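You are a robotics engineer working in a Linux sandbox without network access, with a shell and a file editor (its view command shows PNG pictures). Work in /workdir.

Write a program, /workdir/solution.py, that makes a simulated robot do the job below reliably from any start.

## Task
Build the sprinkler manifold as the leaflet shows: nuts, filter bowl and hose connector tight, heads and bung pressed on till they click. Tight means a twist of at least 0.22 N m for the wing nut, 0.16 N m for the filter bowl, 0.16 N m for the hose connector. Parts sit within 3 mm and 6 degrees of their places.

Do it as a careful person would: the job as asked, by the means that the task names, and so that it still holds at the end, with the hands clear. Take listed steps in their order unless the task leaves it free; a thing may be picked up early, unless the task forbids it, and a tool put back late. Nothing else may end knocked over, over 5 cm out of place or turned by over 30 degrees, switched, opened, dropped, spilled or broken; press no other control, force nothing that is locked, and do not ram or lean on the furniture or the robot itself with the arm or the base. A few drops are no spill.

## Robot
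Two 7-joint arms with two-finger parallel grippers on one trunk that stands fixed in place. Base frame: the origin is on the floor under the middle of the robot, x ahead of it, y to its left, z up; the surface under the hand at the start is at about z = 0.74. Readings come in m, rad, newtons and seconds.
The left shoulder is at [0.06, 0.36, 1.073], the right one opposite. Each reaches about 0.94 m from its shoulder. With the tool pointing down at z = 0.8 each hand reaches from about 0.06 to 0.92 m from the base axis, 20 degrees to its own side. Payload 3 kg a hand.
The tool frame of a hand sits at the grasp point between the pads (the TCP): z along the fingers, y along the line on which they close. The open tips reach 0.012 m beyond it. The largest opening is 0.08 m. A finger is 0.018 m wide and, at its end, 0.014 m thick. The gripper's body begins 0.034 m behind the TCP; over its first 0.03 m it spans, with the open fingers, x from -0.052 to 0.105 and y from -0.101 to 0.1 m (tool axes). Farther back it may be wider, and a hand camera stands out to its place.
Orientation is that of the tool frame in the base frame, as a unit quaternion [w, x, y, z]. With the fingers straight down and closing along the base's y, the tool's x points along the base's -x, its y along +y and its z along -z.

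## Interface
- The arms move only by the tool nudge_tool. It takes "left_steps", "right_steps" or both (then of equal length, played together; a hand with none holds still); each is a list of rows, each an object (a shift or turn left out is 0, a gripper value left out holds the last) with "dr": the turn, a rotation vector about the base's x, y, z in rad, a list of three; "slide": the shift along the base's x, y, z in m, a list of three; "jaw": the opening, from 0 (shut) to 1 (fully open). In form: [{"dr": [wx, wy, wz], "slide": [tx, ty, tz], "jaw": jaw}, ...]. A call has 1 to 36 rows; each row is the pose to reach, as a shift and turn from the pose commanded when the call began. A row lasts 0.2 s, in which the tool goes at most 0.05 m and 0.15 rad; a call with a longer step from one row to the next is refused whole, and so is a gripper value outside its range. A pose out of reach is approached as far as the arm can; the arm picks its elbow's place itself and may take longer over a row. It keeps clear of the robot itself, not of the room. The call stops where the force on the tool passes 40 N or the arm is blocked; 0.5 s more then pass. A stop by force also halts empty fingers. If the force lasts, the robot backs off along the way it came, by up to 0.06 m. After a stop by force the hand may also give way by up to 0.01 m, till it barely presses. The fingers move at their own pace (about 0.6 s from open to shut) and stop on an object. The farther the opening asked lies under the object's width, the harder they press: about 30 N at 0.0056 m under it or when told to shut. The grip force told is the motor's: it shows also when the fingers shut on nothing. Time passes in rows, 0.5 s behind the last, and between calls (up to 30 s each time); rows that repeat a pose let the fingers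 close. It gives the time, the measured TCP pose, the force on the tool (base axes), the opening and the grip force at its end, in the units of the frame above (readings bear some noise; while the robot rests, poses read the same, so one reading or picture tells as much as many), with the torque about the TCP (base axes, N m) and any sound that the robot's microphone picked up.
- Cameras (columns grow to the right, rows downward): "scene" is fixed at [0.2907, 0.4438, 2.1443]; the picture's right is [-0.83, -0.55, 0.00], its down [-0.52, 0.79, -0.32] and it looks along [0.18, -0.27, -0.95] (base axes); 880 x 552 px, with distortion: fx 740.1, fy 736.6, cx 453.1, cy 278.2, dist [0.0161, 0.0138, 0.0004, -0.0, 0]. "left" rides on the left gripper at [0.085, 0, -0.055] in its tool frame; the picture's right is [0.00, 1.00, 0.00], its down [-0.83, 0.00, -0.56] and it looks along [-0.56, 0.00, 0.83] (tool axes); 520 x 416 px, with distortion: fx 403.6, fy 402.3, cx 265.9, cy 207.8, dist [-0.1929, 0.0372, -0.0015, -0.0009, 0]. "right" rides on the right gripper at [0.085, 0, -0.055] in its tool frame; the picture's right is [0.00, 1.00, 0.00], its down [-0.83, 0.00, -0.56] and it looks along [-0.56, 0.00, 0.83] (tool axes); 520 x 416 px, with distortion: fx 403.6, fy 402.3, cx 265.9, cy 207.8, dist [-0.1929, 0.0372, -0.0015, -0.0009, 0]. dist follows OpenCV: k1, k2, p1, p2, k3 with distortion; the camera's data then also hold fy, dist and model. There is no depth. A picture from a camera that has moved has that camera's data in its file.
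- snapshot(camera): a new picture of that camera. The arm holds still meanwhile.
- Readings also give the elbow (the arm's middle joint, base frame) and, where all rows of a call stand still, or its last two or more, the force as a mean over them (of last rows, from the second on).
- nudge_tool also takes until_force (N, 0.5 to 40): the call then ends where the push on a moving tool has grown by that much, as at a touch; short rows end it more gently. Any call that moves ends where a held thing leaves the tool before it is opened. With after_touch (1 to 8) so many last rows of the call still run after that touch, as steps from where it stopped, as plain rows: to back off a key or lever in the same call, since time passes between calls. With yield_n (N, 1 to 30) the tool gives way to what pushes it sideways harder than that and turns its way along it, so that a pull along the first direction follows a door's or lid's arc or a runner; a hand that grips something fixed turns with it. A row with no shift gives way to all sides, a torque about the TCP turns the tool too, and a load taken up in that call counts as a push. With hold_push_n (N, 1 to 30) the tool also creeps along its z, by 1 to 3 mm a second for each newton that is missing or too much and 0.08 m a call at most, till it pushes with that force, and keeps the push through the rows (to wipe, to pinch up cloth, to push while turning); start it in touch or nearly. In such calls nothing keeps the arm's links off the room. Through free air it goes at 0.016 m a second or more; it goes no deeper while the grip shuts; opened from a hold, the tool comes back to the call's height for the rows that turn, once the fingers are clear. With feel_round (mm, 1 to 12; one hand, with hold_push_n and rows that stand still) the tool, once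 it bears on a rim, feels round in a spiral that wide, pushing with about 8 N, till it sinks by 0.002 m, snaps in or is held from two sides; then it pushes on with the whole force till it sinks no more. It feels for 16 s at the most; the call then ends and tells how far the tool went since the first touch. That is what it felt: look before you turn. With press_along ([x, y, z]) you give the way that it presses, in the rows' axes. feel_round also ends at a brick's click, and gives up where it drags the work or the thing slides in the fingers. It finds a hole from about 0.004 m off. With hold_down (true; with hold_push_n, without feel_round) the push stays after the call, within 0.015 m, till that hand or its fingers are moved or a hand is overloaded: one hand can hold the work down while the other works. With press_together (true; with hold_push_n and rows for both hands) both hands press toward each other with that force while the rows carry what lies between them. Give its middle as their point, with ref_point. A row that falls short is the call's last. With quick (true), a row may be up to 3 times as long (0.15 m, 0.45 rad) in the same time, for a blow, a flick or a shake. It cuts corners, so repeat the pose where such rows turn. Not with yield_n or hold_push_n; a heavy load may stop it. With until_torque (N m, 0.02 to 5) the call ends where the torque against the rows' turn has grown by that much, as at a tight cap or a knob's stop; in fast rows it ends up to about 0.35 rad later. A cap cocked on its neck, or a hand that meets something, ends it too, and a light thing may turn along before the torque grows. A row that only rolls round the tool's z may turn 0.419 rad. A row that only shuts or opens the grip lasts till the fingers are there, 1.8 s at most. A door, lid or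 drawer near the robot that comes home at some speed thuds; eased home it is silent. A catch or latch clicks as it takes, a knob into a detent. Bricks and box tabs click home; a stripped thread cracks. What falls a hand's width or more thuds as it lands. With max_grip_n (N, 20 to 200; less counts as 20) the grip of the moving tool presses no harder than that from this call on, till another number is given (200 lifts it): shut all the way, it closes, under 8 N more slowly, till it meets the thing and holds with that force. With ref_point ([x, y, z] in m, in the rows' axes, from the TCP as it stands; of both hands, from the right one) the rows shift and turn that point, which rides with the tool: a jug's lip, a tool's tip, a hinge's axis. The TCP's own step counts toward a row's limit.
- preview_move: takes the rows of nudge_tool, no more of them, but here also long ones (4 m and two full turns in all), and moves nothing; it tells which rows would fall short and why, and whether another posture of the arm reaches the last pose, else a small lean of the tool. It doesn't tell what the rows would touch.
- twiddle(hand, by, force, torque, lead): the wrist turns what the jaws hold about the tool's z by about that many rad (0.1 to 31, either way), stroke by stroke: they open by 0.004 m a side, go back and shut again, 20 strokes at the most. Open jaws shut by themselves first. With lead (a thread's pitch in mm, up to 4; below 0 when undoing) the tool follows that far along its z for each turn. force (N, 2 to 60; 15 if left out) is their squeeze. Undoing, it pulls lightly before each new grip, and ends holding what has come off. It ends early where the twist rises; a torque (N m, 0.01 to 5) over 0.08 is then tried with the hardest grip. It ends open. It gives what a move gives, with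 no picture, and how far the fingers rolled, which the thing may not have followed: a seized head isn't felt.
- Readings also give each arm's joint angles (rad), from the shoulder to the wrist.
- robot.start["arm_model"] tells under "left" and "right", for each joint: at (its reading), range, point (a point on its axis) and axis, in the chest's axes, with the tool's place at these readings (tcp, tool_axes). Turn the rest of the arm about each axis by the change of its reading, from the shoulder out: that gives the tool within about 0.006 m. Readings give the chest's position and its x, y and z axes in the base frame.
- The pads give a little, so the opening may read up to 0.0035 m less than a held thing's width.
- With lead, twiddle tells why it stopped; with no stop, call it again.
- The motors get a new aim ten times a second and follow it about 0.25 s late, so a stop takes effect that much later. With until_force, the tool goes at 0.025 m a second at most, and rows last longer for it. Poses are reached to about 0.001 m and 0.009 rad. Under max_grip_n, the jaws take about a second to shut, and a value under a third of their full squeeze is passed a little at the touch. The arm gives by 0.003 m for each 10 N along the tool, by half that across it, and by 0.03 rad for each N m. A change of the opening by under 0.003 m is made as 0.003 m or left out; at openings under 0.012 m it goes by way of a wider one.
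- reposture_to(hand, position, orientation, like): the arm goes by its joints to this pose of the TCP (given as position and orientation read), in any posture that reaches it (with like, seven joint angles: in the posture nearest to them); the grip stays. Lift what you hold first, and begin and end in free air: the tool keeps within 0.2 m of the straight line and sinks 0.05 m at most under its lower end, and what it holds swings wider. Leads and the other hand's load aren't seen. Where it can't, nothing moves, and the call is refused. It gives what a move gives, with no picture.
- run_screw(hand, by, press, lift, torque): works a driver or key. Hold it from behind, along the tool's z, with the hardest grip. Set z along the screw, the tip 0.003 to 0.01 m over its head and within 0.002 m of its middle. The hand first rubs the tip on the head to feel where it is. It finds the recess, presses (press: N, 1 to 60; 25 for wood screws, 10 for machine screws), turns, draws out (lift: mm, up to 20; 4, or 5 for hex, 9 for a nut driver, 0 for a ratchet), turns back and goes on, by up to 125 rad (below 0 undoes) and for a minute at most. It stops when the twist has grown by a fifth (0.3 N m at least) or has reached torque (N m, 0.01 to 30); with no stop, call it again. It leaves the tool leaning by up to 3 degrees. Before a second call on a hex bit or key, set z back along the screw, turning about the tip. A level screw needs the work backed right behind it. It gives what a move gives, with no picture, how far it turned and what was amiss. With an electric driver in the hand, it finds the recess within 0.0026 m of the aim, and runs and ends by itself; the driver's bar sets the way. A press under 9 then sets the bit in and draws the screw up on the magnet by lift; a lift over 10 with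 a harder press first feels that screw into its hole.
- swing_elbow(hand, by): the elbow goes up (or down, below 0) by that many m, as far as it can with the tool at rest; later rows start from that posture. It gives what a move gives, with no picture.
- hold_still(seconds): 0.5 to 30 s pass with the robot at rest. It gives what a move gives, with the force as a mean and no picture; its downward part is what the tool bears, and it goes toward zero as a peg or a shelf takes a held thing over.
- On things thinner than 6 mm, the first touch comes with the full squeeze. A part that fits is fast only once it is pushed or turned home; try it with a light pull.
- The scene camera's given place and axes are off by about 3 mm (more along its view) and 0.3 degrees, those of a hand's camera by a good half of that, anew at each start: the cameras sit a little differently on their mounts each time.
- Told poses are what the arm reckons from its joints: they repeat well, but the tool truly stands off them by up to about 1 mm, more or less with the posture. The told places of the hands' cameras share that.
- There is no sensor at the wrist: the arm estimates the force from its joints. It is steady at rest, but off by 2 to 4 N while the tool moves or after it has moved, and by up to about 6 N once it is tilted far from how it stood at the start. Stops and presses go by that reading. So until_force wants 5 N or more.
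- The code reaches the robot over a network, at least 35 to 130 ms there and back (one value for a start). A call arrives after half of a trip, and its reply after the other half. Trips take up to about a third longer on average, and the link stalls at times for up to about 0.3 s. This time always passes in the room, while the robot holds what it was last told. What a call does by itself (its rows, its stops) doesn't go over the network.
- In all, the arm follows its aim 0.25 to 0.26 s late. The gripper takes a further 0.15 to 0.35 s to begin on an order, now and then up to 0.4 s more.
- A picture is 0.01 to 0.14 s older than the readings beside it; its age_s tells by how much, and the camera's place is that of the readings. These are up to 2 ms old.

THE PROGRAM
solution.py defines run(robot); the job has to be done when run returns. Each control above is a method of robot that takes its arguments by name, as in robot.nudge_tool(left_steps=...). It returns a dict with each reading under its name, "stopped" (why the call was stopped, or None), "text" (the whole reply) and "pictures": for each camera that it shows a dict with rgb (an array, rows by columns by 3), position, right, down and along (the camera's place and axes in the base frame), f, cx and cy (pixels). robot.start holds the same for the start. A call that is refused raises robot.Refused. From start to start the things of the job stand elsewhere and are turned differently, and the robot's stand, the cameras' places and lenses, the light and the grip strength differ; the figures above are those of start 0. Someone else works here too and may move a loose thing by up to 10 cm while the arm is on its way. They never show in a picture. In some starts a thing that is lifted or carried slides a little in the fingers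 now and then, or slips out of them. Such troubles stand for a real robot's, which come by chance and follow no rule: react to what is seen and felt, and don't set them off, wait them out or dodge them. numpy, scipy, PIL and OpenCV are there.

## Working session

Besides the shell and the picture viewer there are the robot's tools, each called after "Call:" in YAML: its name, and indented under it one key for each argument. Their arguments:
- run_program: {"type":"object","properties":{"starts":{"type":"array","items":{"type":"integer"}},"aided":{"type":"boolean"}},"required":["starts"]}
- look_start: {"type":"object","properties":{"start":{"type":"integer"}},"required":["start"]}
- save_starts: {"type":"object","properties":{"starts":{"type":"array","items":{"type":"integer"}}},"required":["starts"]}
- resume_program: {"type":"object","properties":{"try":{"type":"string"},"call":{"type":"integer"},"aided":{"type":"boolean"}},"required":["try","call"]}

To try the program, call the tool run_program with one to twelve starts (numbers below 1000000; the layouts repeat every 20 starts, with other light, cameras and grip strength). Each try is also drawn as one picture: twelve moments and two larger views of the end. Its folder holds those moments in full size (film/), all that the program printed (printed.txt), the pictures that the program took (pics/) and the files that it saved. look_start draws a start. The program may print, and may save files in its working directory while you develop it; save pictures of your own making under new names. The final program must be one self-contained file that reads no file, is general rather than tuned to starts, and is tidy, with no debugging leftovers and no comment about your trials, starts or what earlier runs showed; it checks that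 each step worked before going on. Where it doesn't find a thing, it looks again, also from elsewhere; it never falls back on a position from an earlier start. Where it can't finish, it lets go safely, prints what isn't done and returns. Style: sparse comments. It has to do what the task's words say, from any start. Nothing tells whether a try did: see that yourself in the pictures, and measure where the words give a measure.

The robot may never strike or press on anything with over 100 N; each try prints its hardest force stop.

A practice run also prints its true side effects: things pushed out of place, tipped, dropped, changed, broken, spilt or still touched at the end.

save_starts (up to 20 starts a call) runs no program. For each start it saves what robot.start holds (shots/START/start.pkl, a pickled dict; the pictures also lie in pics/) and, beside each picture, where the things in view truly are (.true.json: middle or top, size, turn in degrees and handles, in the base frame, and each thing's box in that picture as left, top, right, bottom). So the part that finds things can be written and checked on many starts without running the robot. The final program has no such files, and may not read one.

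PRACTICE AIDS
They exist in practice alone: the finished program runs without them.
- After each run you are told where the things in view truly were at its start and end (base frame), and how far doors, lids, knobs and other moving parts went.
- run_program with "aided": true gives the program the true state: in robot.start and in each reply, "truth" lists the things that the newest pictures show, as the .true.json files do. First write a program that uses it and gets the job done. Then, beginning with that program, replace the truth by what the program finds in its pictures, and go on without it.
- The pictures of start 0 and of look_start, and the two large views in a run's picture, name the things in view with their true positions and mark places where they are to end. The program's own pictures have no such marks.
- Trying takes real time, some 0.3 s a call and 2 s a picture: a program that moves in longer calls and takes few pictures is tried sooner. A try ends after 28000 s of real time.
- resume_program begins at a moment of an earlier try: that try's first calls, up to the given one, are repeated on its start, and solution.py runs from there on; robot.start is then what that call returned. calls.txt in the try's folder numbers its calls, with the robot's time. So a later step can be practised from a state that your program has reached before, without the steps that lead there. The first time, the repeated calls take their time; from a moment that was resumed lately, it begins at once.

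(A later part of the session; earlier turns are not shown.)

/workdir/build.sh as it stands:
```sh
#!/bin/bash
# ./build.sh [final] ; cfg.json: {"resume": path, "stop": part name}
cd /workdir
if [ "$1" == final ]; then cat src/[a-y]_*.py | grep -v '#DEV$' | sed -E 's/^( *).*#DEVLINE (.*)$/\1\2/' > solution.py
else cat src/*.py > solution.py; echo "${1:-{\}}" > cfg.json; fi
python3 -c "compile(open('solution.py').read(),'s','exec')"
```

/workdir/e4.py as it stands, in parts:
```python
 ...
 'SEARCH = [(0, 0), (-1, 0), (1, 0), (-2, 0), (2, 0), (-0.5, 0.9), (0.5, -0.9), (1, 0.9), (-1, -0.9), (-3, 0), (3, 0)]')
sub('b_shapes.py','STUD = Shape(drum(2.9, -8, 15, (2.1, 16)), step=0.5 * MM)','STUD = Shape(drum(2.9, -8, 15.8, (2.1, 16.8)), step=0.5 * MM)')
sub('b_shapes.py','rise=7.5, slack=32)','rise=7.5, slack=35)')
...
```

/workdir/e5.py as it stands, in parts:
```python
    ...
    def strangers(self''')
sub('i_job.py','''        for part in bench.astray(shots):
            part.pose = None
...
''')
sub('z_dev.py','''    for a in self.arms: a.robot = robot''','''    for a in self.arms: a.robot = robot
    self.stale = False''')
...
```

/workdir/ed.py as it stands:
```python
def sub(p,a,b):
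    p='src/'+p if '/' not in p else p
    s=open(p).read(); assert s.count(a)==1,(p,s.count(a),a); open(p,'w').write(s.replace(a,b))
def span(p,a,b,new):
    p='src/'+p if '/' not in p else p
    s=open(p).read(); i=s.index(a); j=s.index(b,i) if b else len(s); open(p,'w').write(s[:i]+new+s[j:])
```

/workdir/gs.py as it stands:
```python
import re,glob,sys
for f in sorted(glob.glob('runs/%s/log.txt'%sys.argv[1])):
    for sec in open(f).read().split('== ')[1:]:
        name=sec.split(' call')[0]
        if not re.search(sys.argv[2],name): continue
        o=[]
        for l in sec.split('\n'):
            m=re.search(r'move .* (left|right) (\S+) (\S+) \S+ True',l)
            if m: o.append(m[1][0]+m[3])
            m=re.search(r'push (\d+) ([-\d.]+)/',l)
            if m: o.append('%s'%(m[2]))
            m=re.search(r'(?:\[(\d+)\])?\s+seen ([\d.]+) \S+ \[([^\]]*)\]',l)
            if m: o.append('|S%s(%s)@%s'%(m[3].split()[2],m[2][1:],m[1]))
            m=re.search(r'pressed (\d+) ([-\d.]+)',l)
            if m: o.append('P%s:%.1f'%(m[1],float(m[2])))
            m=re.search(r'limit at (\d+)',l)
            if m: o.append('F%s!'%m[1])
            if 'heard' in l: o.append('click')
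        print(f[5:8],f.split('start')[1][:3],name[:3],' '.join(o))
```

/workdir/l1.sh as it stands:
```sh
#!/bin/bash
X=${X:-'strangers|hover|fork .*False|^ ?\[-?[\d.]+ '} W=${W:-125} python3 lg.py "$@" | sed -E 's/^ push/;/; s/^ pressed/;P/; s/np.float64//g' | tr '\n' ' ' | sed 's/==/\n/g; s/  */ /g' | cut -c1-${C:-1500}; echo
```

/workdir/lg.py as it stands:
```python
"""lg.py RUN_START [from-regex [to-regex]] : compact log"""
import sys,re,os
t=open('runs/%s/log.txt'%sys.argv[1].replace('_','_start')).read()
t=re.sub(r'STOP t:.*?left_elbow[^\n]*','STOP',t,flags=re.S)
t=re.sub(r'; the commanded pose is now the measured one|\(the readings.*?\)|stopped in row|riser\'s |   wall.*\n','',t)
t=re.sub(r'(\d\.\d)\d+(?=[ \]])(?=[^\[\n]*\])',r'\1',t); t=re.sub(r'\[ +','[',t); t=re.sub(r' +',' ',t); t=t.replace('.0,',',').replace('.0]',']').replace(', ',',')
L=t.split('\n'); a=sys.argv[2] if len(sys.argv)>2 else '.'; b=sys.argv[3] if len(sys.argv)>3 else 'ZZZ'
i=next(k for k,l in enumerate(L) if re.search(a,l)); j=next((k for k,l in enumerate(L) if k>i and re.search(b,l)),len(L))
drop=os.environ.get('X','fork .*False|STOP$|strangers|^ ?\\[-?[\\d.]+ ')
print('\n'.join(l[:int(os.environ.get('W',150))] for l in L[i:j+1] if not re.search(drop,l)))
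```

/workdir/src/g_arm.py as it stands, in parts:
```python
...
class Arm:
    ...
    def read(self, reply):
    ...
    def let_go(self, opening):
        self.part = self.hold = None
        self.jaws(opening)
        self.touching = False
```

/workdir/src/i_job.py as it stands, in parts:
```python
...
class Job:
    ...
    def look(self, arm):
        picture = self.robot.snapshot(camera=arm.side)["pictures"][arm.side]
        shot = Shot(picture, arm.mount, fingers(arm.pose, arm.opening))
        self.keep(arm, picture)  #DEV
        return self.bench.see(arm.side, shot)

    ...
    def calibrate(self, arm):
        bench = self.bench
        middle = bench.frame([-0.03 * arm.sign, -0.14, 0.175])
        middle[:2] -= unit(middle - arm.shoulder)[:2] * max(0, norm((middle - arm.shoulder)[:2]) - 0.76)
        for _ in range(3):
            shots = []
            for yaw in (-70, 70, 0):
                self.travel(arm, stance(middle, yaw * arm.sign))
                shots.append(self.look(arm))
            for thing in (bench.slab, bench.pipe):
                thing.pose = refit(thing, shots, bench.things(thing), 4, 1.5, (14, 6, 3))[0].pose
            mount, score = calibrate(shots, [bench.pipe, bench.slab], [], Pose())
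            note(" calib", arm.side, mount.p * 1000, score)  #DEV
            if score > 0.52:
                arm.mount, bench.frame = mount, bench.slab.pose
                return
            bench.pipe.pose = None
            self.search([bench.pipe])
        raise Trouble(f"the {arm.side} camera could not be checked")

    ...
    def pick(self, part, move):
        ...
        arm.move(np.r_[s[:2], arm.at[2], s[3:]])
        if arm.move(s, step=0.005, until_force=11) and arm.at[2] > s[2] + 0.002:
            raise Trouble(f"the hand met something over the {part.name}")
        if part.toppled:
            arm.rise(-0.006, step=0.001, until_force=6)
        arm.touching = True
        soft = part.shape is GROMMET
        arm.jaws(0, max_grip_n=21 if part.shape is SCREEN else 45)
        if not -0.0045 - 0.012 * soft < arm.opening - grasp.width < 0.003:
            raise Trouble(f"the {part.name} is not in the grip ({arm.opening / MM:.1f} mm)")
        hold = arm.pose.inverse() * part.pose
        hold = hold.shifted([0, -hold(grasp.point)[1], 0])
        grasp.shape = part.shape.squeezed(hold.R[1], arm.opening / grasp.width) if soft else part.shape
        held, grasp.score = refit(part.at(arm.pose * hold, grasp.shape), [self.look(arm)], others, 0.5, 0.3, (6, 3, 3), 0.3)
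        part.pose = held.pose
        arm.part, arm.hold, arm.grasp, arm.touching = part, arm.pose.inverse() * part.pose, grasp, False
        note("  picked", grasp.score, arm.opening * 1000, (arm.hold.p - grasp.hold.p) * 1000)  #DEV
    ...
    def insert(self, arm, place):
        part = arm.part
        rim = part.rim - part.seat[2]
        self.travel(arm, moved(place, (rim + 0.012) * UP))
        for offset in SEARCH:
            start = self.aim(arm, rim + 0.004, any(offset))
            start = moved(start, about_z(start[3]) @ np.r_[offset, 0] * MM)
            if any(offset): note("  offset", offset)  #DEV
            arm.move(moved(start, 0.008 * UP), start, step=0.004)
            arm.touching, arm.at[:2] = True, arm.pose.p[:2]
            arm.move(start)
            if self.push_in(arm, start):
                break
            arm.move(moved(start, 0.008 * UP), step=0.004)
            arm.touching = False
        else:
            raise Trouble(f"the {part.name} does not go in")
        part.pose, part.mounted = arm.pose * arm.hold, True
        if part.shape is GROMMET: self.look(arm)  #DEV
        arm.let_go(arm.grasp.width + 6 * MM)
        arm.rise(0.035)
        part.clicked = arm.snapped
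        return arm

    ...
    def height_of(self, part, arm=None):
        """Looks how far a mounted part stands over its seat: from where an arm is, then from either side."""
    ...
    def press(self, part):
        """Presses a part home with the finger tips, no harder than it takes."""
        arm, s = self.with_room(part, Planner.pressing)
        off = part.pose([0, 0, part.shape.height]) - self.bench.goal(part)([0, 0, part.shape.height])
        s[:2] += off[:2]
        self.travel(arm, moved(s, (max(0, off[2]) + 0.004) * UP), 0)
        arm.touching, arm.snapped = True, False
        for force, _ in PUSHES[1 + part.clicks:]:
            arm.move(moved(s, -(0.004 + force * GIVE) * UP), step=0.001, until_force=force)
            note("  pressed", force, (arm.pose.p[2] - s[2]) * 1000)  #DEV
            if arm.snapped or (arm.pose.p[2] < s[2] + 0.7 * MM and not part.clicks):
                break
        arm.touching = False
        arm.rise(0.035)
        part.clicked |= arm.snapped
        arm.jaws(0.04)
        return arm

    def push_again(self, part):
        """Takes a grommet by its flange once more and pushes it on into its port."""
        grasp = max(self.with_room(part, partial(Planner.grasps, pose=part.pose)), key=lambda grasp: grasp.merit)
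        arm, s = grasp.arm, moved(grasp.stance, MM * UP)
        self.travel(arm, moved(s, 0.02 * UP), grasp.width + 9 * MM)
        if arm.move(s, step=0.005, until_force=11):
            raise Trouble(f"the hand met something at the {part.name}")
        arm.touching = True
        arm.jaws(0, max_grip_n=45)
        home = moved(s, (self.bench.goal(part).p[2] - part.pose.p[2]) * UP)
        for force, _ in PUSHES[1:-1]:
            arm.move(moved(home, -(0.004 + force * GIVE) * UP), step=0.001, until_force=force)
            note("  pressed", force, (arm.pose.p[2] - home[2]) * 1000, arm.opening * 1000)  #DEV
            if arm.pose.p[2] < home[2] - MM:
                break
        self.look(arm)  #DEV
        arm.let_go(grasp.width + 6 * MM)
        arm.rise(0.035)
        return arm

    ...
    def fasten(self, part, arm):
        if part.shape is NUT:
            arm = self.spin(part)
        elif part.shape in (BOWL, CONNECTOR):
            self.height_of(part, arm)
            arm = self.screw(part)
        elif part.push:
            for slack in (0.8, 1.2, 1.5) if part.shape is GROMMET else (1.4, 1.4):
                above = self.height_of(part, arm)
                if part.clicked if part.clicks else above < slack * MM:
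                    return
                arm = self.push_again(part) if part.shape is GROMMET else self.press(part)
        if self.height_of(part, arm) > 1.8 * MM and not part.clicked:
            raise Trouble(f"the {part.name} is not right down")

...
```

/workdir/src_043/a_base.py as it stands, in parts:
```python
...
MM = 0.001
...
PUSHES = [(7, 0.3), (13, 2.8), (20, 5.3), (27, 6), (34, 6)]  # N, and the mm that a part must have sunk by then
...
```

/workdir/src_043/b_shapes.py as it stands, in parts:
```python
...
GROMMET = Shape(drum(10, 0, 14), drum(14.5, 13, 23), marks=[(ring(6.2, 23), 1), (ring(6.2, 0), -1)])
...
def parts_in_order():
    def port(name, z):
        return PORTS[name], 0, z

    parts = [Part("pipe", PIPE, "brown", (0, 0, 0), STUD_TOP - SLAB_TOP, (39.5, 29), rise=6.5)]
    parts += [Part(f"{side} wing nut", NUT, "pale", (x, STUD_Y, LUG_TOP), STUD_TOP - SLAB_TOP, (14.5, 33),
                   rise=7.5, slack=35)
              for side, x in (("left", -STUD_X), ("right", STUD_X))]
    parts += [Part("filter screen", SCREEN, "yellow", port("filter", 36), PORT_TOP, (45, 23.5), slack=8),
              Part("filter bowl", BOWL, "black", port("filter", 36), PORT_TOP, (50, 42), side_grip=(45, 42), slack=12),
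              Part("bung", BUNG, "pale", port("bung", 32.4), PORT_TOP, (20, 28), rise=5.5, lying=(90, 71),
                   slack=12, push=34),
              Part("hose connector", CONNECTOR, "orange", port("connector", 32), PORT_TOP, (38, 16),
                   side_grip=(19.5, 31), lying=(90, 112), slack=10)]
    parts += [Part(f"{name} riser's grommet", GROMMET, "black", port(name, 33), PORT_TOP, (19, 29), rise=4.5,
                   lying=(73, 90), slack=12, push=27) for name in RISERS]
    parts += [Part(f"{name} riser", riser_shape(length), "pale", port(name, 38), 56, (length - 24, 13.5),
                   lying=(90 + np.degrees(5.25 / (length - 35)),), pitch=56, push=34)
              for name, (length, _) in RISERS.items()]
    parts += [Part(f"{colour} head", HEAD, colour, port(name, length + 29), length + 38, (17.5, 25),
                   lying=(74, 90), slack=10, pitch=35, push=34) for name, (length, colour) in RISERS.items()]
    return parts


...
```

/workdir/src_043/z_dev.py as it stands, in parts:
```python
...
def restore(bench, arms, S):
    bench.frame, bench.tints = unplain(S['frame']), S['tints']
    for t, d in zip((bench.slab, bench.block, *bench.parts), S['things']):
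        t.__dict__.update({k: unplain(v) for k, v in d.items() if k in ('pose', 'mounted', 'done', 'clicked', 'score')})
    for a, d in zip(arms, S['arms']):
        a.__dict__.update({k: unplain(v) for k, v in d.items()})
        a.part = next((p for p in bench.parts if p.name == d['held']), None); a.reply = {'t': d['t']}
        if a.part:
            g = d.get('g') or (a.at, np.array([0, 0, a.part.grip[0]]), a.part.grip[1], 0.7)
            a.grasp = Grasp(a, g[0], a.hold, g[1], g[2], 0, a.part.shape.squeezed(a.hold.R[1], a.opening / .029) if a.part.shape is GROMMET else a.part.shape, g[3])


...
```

```bash
cd /workdir; python3 gs.py '044_*' grommet | cut -c5-; grep -h "picked" runs/044_*/log.txt | awk '{printf "%s ", $4}'; echo; awk '/== long riser.s grommet/,0' runs/044_start118/log.txt | cut -c1-170 | head -24
```

```text
113 sho r30/10 3.4 5.6 6.5 11.0 |S3.4(.84)@None P13:4.2 P20:3.4 P27:1.5 |S0.61(.89)@80
113 med r30/0 4.0 6.6 8.7 14.3 |S0.5(.86)@103
113 lon r45/10 5.9 13.8 |S-0.48(.86)@124
115 sho r30/20 3.1 5.5 13.7 |S-0.02(.86)@68
115 med r30/10 3.1 7.2 13.5 |S0.15(.9)@90
115 lon r30/30 1.9 4.5 6.2 11.3 |S3.(.75)@None P13:3.2 P20:1.8 P27:-0.1 |S-0.33(.89)@124
117 sho r15/0 5.2 5.8 13.6 |S-0.1(.88)@69
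117 med r30/0 2.0 5.3 7.6 13.7 |S0.18(.87)@108
117 lon r30/10 2.9 7.3 13.5 |S-0.06(.87)@130
118 sho l-30/0 2.0 3.8 7.8 14.1 |S0.3(.85)@None
118 med l-30/0 3.6 5.7 9.2 14.2 |S0.77(.82)@92
118 lon l-30/0 l-30/0 3.3 5.8 7.9 14.0 |S0.03(.86)@142
119 sho l-30/0 6.5 14.7 |S-0.05(.9)@None
119 med r30/0 3.4 5.7 7.9 14.3 |S0.04(.87)@93
119 lon r30/-10 2.9 5.9 6.2 15.0 |S-0.19(.8)@116
124 sho l-15/10 4.1 5.8 9.2 14.2 |S0.05(.87)@70
124 med l-30/10 1.5 5.2 7.8 13.9 |S0.24(.9)@94
124 lon l-30/0 3.5 7.6 13.9 |S0.35(.88)@132
125 sho r30/0 0.2 0.8 3.6 6.1 12.7 |S0.64(.83)@91
125 med r30/0 3.6 9.0 14.3 |S0.09(.83)@113
125 lon r30/-10 5.5 6.0 7.6 14.1 |S0.92(.79)@None P13:0.1 P20:0.1 P27:0.1 |S1.34(.81)@147 P13:-0.1 P20:-0.2 P27:-0.2 |S0.37(.81)@158
129 sho r30/0 3.1 5.1 7.4 13.8 |S0.58(.84)@69
129 med r30/0 3.6 7.8 14.0 |S0.36(.86)@91
129 lon r-30/22 2.1 4.9 5.7 7.1 |S6.43(.53)@115 P13:7.9 P20:7.6 P27:7.3 |S4.64(.69)@126 P13:5.0 P20:1.3 P27:1.2 |S1.37(.77)@None
132 sho r30/0 4.5 5.6 8.0 14.0 |S0.29(.89)@None
132 med r30/0 3.3 5.3 7.6 13.9 |S0.41(.87)@None
132 lon r30/10 3.7 5.8 8.2 14.0 |S0.15(.89)@117
28.9 14.4 14.8 14.8 28.8 14.2 14.2 14.9 28.8 14.8 14.0 14.0 28.8 15.4 15.0 14.6 28.8 14.9 14.9 15.6 28.8 13.4 13.4 13.6 14.0 28.9 15.2 15.2 15.6 28.9 13.7 13.7 13.7 28.9 15.2 14.4 14.4 
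== long riser's grommet call 92 t 211.4 cpu 43
[95][97] inspect long riser's grommet [(0.9, 0, 0, [228.0, -44.0, 11.0])]
 move long riser's grommet left -60/0 -30/0 8.13 True 0
[99]  hover 0.84 [1. 1.] [-0.12 -0.4   0.06]
!! the long riser's grommet is not in the grip (0.0 mm) call 102
[107][109] inspect long riser's grommet []
  unmoved 0.08
!! the long riser's grommet is not where it was call 109
[112][114][117][119] survey: missing [] weak []
[121][123] inspect long riser's grommet [(0.93, 0, 0, [199.0, -139.0, 11.0])]
 move long riser's grommet left -45/0 -30/0 8.64 True 0
[126]  hover 0.85 [1. 1.] [ 0.29  0.91 -0.12]
[130]  picked 0.7 14.6 [-0.04  0.04  0.64]
[132]  hold 0.59 [-0.07 -0.15 -0.08] 0.59 [ 0.83 -0.14 -0.78] 0.37 [1.   0.73]
  push 7 3.3/13 [ 0.12 -0.5 ]
  push 13 5.8/13 [ 0.62 -0.3 ]
  push 20 7.9/13 [ 0.72 -0.2 ]
  push 27 14.0/13 [0.72 0.3 ]
[139][142]  seen 0.86 0.85 [0.18 0.27 0.03] 2.15 0.0
wall 9.9
END 143 320.6
```

```bash
cd /workdir && cat > e7.py <<'EOF'
from ed import *
sub('b_shapes.py',"slack=12, push=27)","slack=12, push=34)")
sub('i_job.py',"-0.0045 - 0.012 * soft","-0.0045 - 0.015 * soft")
sub('i_job.py',"for force, _ in PUSHES[1:-1]:","for force, _ in PUSHES[1:]:")
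sub('i_job.py',"        self.look(arm)  #DEV\n        arm.let_go(grasp","        arm.let_go(grasp")
sub('i_job.py',"        if part.shape is GROMMET: self.look(arm)  #DEV\n","")
sub('i_job.py',"""            if arm.snapped or (arm.pose.p[2] < s[2] + 0.7 * MM and not part.clicks):
                break
""","""            part.home = arm.pose.p[2] < s[2] + 0.4 * MM and not part.clicks
            if part.home or arm.snapped:
                break
""")
span('i_job.py',"            for slack in (0.8","                    return\n                arm = self.push_again","""            for _ in range(3):
                if (self.height_of(part, arm) < 1.4 * MM and not part.clicks) or part.home:
""")
for f in ('i_job.py','b_shapes.py'):
    s=open('src/'+f).read().replace('.clicked','.home'); open('src/'+f,'w').write(s)
sub('z_dev.py',"'clicked'","'home'")
EOF
python3 e7.py && grep -n "\.home\b" src/[b-i]*.py | cut -c1-150; for s in 124 127; do awk '/== right wing nut/,/== filter screen/' runs/043_start$s/log.txt | grep -B9 -A12 '!!' | cut -c1-130; echo; done
```

```text
src/b_shapes.py:175:        self.mounted = self.home = self.done = False
src/g_arm.py:17:        self.home = chest * Pose(model["tcp"], np.array(model["tool_axes"]).T)
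src/g_arm.py:63:        return R @ self.home.p + t, R @ self.home.R, points, axes
src/i_job.py:314:        part.home = arm.snapped
src/i_job.py:429:            part.home = arm.pose.p[2] < s[2] + 0.4 * MM and not part.clicks
src/i_job.py:430:            if part.home or arm.snapped:
src/i_job.py:434:        part.home |= arm.snapped
src/i_job.py:536:                if (self.height_of(part, arm) < 1.4 * MM and not part.clicks) or part.home:
src/i_job.py:539:        if self.height_of(part, arm) > 1.8 * MM and not part.home:
src/i_job.py:613:        if part.done and part.clicks and not part.home:
  fork 147.0 4.01 -50.0 False -0.1 [-1.3  0.4  0.7]
  fork 147.0 3.61 -50.0 False -0.01 [-1.7 -0.9  1.2]
  fork 147.0 2.91 -50.0 False 0.02 [ 0.1 -0.6  1.5]
  fork 147.0 2.51 -50.0 False -0.02 [ 0.1 -0.6  1.7]
  fork 147.0 1.71 -50.0 False 0.01 [-0.2 -0.1  1.9]
  fork 147.0 1.51 -50.0 False -0.16 [-1.4  0.7  0.6]
  fork 147.0 0.91 -50.0 False -0.01 [-1.6  0.   1.3]
  fork 147.0 0.61 -50.0 False -0.01 [-1.7 -0.9  2.5]
  fork 147.0 0.11 -50.0 False -0.17 [ 3.5 -6.6 14.1]
!! the fingers did not find the right wing nut's wings call 287
[291]  seen 0.74 0.75 [-0.06 -0.08  1.47] -202.68 0.0
 spin left {'lean': 19} 70.0 -140.0
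[293]  seen 0.76 0.53 [0.12 0.21 0.17] -202.0 0.0
  fork 68.0 -0.0 29.74 True -0.17 [0.7 0.  2.1]
  fork 68.0 -0.0 41.53 True -0.28 [1.6 1.  0.8]
  STOP stopped in row 2 (left hand): the held thing left the tool; the commanded pose is now the  [ 0.76  0.07  0.81 52.77 19.41 -
[306]  seen 0.67 0.31 [ 0.13 -0.09  0.14] -208.65 0.0
== filter screen call 306 t 690.9 cpu 44

  fork 137.0 4.45 -60.0 False -0.05 [-1.1  1.5  0.6]
  fork 137.0 3.95 -60.0 False -0.06 [-2.1 -0.5  2.5]
  fork 137.0 3.35 -60.0 False 0.01 [-0.7  0.6  0.6]
  fork 137.0 2.85 -60.0 False -0.08 [-2.5  0.3  0.5]
  fork 137.0 2.35 -60.0 False 0.12 [ 0.4 -0.1  1.2]
  fork 137.0 2.05 -60.0 False -0.01 [0.6 1.1 0.5]
  fork 137.0 1.55 -60.0 False -0.04 [-0.3  0.9  1.1]
  fork 137.0 1.05 -60.0 False 0.14 [-0.9 -0.5  1.4]
  fork 137.0 0.55 -60.0 False -0.28 [ 3.2 -9.1 15.3]
!! the fingers did not find the right wing nut's wings call 308
[311]  seen 0.77 0.66 [ 0.08 -0.08  0.44] -204.39 0.0
 spin left {'lean': 19} 60.0 -150.0
[314]  track 0.7 [0.01 1.79 0.01] -0.17
  seen 0.81 0.54 [0.14 0.2  0.08] -204.22 0.0
  fork 65.78 -0.02 35.29 True -0.26 [0.1 2.8 2. ]
  fork 65.78 -0.02 36.61 True -0.37 [ 0.2 -1.3  1.8]
  STOP stopped in row 3 (left hand): the held thing left the tool; the commanded pose is now the  [ 0.7   0.01  0.81 50.79 18.69 -
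[327]  seen 0.7 0.45 [ 0.12 -0.17  0.14] -211.51 0.0
== filter screen call 327 t 744.9 cpu 48
```

```bash
cd /workdir && grep -h "heard" runs/04[1-4]_*/log.txt | sed -E 's/.*heard //; s/[0-9.]+//g' | sort | uniq -c; X='hover|fork|push|stud|track' C=1700 ./l1.sh 043_130 '== right wing' '== filter screen'; X='fork|push|stud|track|hold' C=1000 ./l1.sh 043_125 '== right wing' '== filter screen';  X='fork|push|stud|track|hold' C=900 ./l1.sh 043_131 '== left wing' '== right wing'; X='fork|push|stud|track|hold' C=1000 ./l1.sh 043_128 '== left wing' '== right wing';  X='fork|push|stud|track|hold' C=900 ./l1.sh 043_131 '== red head' 'END'
```

```text
    108 snap 

 right wing nut call 170 t 396.6 cpu 41 [173][175] inspect right wing nut [(0.78,90,-49,[-386,13,7])] move right wing nut left -48/0 -185/0 3.26 False 90 [181] picked 0.71 32.8 [-0.2 0.1 0.4] !! the right wing nut slipped out of the hand call 182 [187][189][192][194] survey: missing [] weak [] [197][199] inspect right wing nut [(0.72,90,-53,[-379,25,7])] move right wing nut left 36/0 -95/0 3.1 False 90 [206] picked 0.64 17.8 [0.1 -0.3 -0.8] !! the right wing nut slipped out of the hand call 207 [212][214][217][219] survey: missing [] weak [('right wing nut',0.56)] [221][223] inspect right wing nut [(0.72,121,-237,[-130,-106,6])] move right wing nut right 123/-45 0/41 1.68 False 35 [230] picked 0.58 32.6 [0.2 0.4 0.2 ] set down True 0.68 [237][239] inspect right wing nut [(0.77,0,-1,[-176,-136,9])] move right wing nut right -1/0 0/0 7.91 True 0 [245] picked 0.72 32.6 [-0.0 0.0 -0.1 ] [247] hold 0.81 [-0.4 0.1 -0.3] 0.82 [-0.0 0.1 -0.8 ] -0.2 [0.4 0.8] strained spin left {'lean': 19} 55.0 -155.0 seen 0.8 0.44 [0.1 0.1 6.2 ] -1.01 0.0 STOP 1 (left hand): the held thing left the tool; the commanded pose is now the [0.6 -0.0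 0.8 -131.9 18.6 -1.4] [0.6 -0.0 0. [340] seen 0.69 0.58 [0.3 0. -0.4] -210.79 0.0 
 filter screen call 340 t 775.2 cpu 69 


 right wing nut call 169 t 403.1 cpu 43 [172][174] inspect right wing nut [(0.79,90,-48,[-415,-139,7])] move right wing nut left 42/-10 -93/-10 3.15 False 90 [176] hover 0.57 [0.8 1. ] [-0.0 -0.0 -0] [180] picked 0.49 17.5 [-0.2 -0.5 -0.2] set down True -0.53 [187][189] inspect right wing nut [(0.82,90,-145,[-9,-157,7])] move right wing nut right 35/0 150/-55 3.71 False 35 [192] hover 0.72 [0.8 1. ] [0.0 0.0 0] !! the right wing nut is not in the grip (12.9 mm) call 196 [201][203] inspect right wing nut [(0.73,121,50,[-36,-121,6])] move right wing nut left -130/0 -3/-31 3.19 False 90 [206] hover 0.64 [0.8 1. ] [-0.3 -0.6 0.2] [211] picked 0.73 32.4 [0.0 0.1 -0.8] set down True 0.48 [218][220] inspect right wing nut [(0.84,90,-183,[2,-120,7])] move right wing nut right -2/0 150/-55 3.69 False 35 [223] hover 0.76 [0.9 1. ] [0.1 0.0 0] [228] picked 0.48 30.4 [-0.7 0.0 0.2] set down True 5.33 [234][236] inspect right wing nut [(0.74,0,59,[-181,-155,9])] move right wing nut right 59/0 0/0 8
 filter screen call 337 t 783.8 cpu 53 


 left wing nut call 46 t 111.0 cpu 31 [49][51] inspect left wing nut [(0.71,90,-125,[-355,-86,7])] move left wing nut left 54/0 -150/-55 3.52 False 35 [53] hover 0.73 [0.6 1. ] [-0.2 0.0 -0] !! the left wing nut is not in the grip (14.0 mm) call 57 [62][64] inspect left wing nut [(0.69,0,-267,[-364,-68,9])] move left wing nut left -87/0 15/0 6.1 True 0 [66] hover 0.72 [0.5 1. ] [0. 0.0 -0] [70] picked 0.63 32.8 [-0.1 0.0 0.1] spin left {'lean': 10} 65.0 -145.0 [80] seen 0.84 0.69 [0.1 0.1 5.7] -165.48 0.0 STOP 3 (left hand): the held thing left the tool; the commanded pose is now the [0.7 0.0 0.8 -113.7 9.5 0.3] [0.7 0.0 0.8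 -1 STOP 3 (left hand): the held thing left the tool; the commanded pose is now the [0.7 0.0 0.8 -113.9 10.1 -0.4 ] [0.7 0.0 0.8 [168] seen 0.7 0.47 [0.3 -0. -0.7] -15.3 0.0 
 right wing nut call 168 t 370.1 cpu 39 


 left wing nut call 47 t 122.2 cpu 36 [50][52] inspect left wing nut [(0.73,90,-133,[-341,5,7])] move left wing nut left 46/30 -30/-35 4.32 False 25 [54] hover 0.7 [0.7 1. ] [-0.3 0.1 0. ] [58] picked 0.71 32.5 [-0.4 -0.1 -0.7] set down True -0.11 [65][67] inspect left wing nut [(0.7,0,-211,[-57,-146,9])] move left wing nut right -30/0 0/0 7.02 True 0 [70] hover 0.05 [0. 1.] [0. -0.0 0] !! the left wing nut is not where it was call 70 [73][75] inspect left wing nut [] unmoved 0.05 !! the left wing nut is not where it was call 75 [79][81] inspect left wing nut [(0.75,90,-184,[-275,23,7])] move left wing nut left -3/10 -30/-45 3.99 False 35 [83] hover 0.76 [0.8 1. ] [0.0 -0.0 0] [87] picked 0.78 32.5 [-0.0 -0.0 -0.6] set down True -0.36 [94][96] inspect left wing nut [(0.7,0,-209,[-56,-144,9])] strangers [[-132.3 -89.8 10. ] [-131. -90.8 10. ]] [99][101][104][106] survey: missing [] weak [] move left wing nut right 151/0 0/0 6.89 True 0 [108] hover 0.75 [0.4 1. ] [0.6 0.1 -0.1] [112] pic
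 right wing nut call 206 t 472.1 cpu 52 


 red head call 693 t 1575.5 cpu 69 [695][697] inspect red head [(0.85,0,0,[368,-20,13])] move red head right 165/10 30/10 6.47 True 0 [699] hover 0.06 [0. 1.] [-0.0 0.0 0] !! the red head is not where it was call 699 [702][704] inspect red head [] unmoved 0.09 !! the red head is not where it was call 704 [708][710][713][715] survey: missing [] weak [] [718][720] inspect red head [(0.84,0,0,[313,-17,13])] move red head right 165/10 30/10 6.49 True 0 [722] hover 0.72 [0.9 1. ] [-0.2 0.0 0] [726] picked 0.71 24.4 [-0.3 0.1 -0.1] riser 0.78 [-0.3 -0.4 57.3 ] heard snap 1671.0 [736] seen 0.7 0.91 [0.0 -0.4 -0.4] 0.3 0.0 END 737 1678.8 
```

```bash
cd /workdir && ./build.sh final && wc solution.py && awk 'length>120 {print NR": "length": "$0}' solution.py; grep -n '#' solution.py | cut -c1-150
```

```text
 1988 11853 98559 solution.py
486: 123:         step = np.linalg.solve((J.T * trust) @ J + np.eye(len(step)), (J.T * trust) @ (weights @ offsets / total) - before)
681: 123:     for c, pixel, place in sorted((blob for c in clues for blob in c.blobs(thing)), key=lambda blob: blob[0].cut(blob[1])):
700: 122:             if len(tried) < 5 and agreement > max(0.33, guesses[0][0] - 0.25) and not any(alike(guess, t) for t in tried):
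1203: 124:             ways += [(middle, part.shape.height, min(9 * MM, pose(middle)[2] - floor - 1.6 * MM), 90, (0, 15, 30, -15, -30))
1232: 142:                         options.append((g, (tilt ** 2 - tilts[0] ** 2) / (20 * tilts[-1] + 1), reaching(point, g.hold(g.point), yaws, pitch)))
1241: 121:         return self.placing(grasps, lambda g, _: goal(g.point), [0], goal.yaw if self.part.shape is PIPE else None, True)
1274: 126:             aims = [(0, None)] + [(part.lying[0], self.bench.frame.yaw - 90 + by) for by in (0, 45, -45, 90, -90)] * may_shift
1483: 122:             shots = [self.look_down(arm, [0.68, spread * arm.sign, MAT_Z], distance, -12 * arm.sign) for arm in self.arms]
1531: 125:         for places in (((0.17, -0.04), (0.4, -0.03)), ((0.02, -0.1), (0.25, -0.15)), ((0.05, 0.05), (0.3, 0.12), (0.52, 0))):
1532: 122:             shots = [shot for arm in sorted(self.arms, key=lambda arm: arm.parked) for shot in self.overview(arm, places)]
1568: 124:             twists = np.vstack([freedom((slide, slide, 0), (0, 0, slide / 3)), freedom((0, 0, 0.5 * (lead is bench.pipe)))])
1581: 163:         self.travel(arm, moved(grasp.stance, (0.04 + part.shape.height * (part.pose.tilt < 1) - grasp.point[2] * (part.pose.tilt < 1)) * UP), grasp.width + 9 * MM)
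1604: 124:         held, grasp.score = refit(part.at(arm.pose * hold, grasp.shape), [self.look(arm)], others, 0.5, 0.3, (6, 3, 3), 0.3)
1706: 129:         kin = [other for other in self.bench.loose() if other.pose and other.shape is part.shape and other.colour == part.colour]
1883: 141:             arm.move(moved(s, (above + 0.002) * UP), step=0.004, until_force=7) or arm.move(moved(s, -0.004 * UP), step=0.001, until_force=6)
1893: 123:                 stops = stops + 1 if stopped and (not stops or abs(wrap(arm.at[3] - tight_at, 180)) < 20) else int(stopped)
19:PUSHES = [(7, 0.3), (13, 2.8), (20, 5.3), (27, 6), (34, 6)]  # N, and the mm that a part must have sunk by then
20:GIVE = 0.6 * MM  # of the arm and the pads together, for each newton
30:# ---------------------------------------------------------------- geometry (metres and degrees)
138:# ---------------------------------------------------------------- shapes (drawn in mm)
254:# These three are drawn round the slab's middle.
353:# ---------------------------------------------------------------- pictures and model fits
547:# ---------------------------------------------------------------- finding things
735:# ---------------------------------------------------------------- what is known of the bench
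745:        self.snags = []  # stances in which something went wrong
891:# ---------------------------------------------------------------- room for the hand
954:# ---------------------------------------------------------------- arms
1102:# ---------------------------------------------------------------- planning
1404:# ---------------------------------------------------------------- the job
1415:    # ---- moving and looking
1577:    # ---- picking and placing
1769:    # ---- fastening
1921:    # ---- mishaps
```

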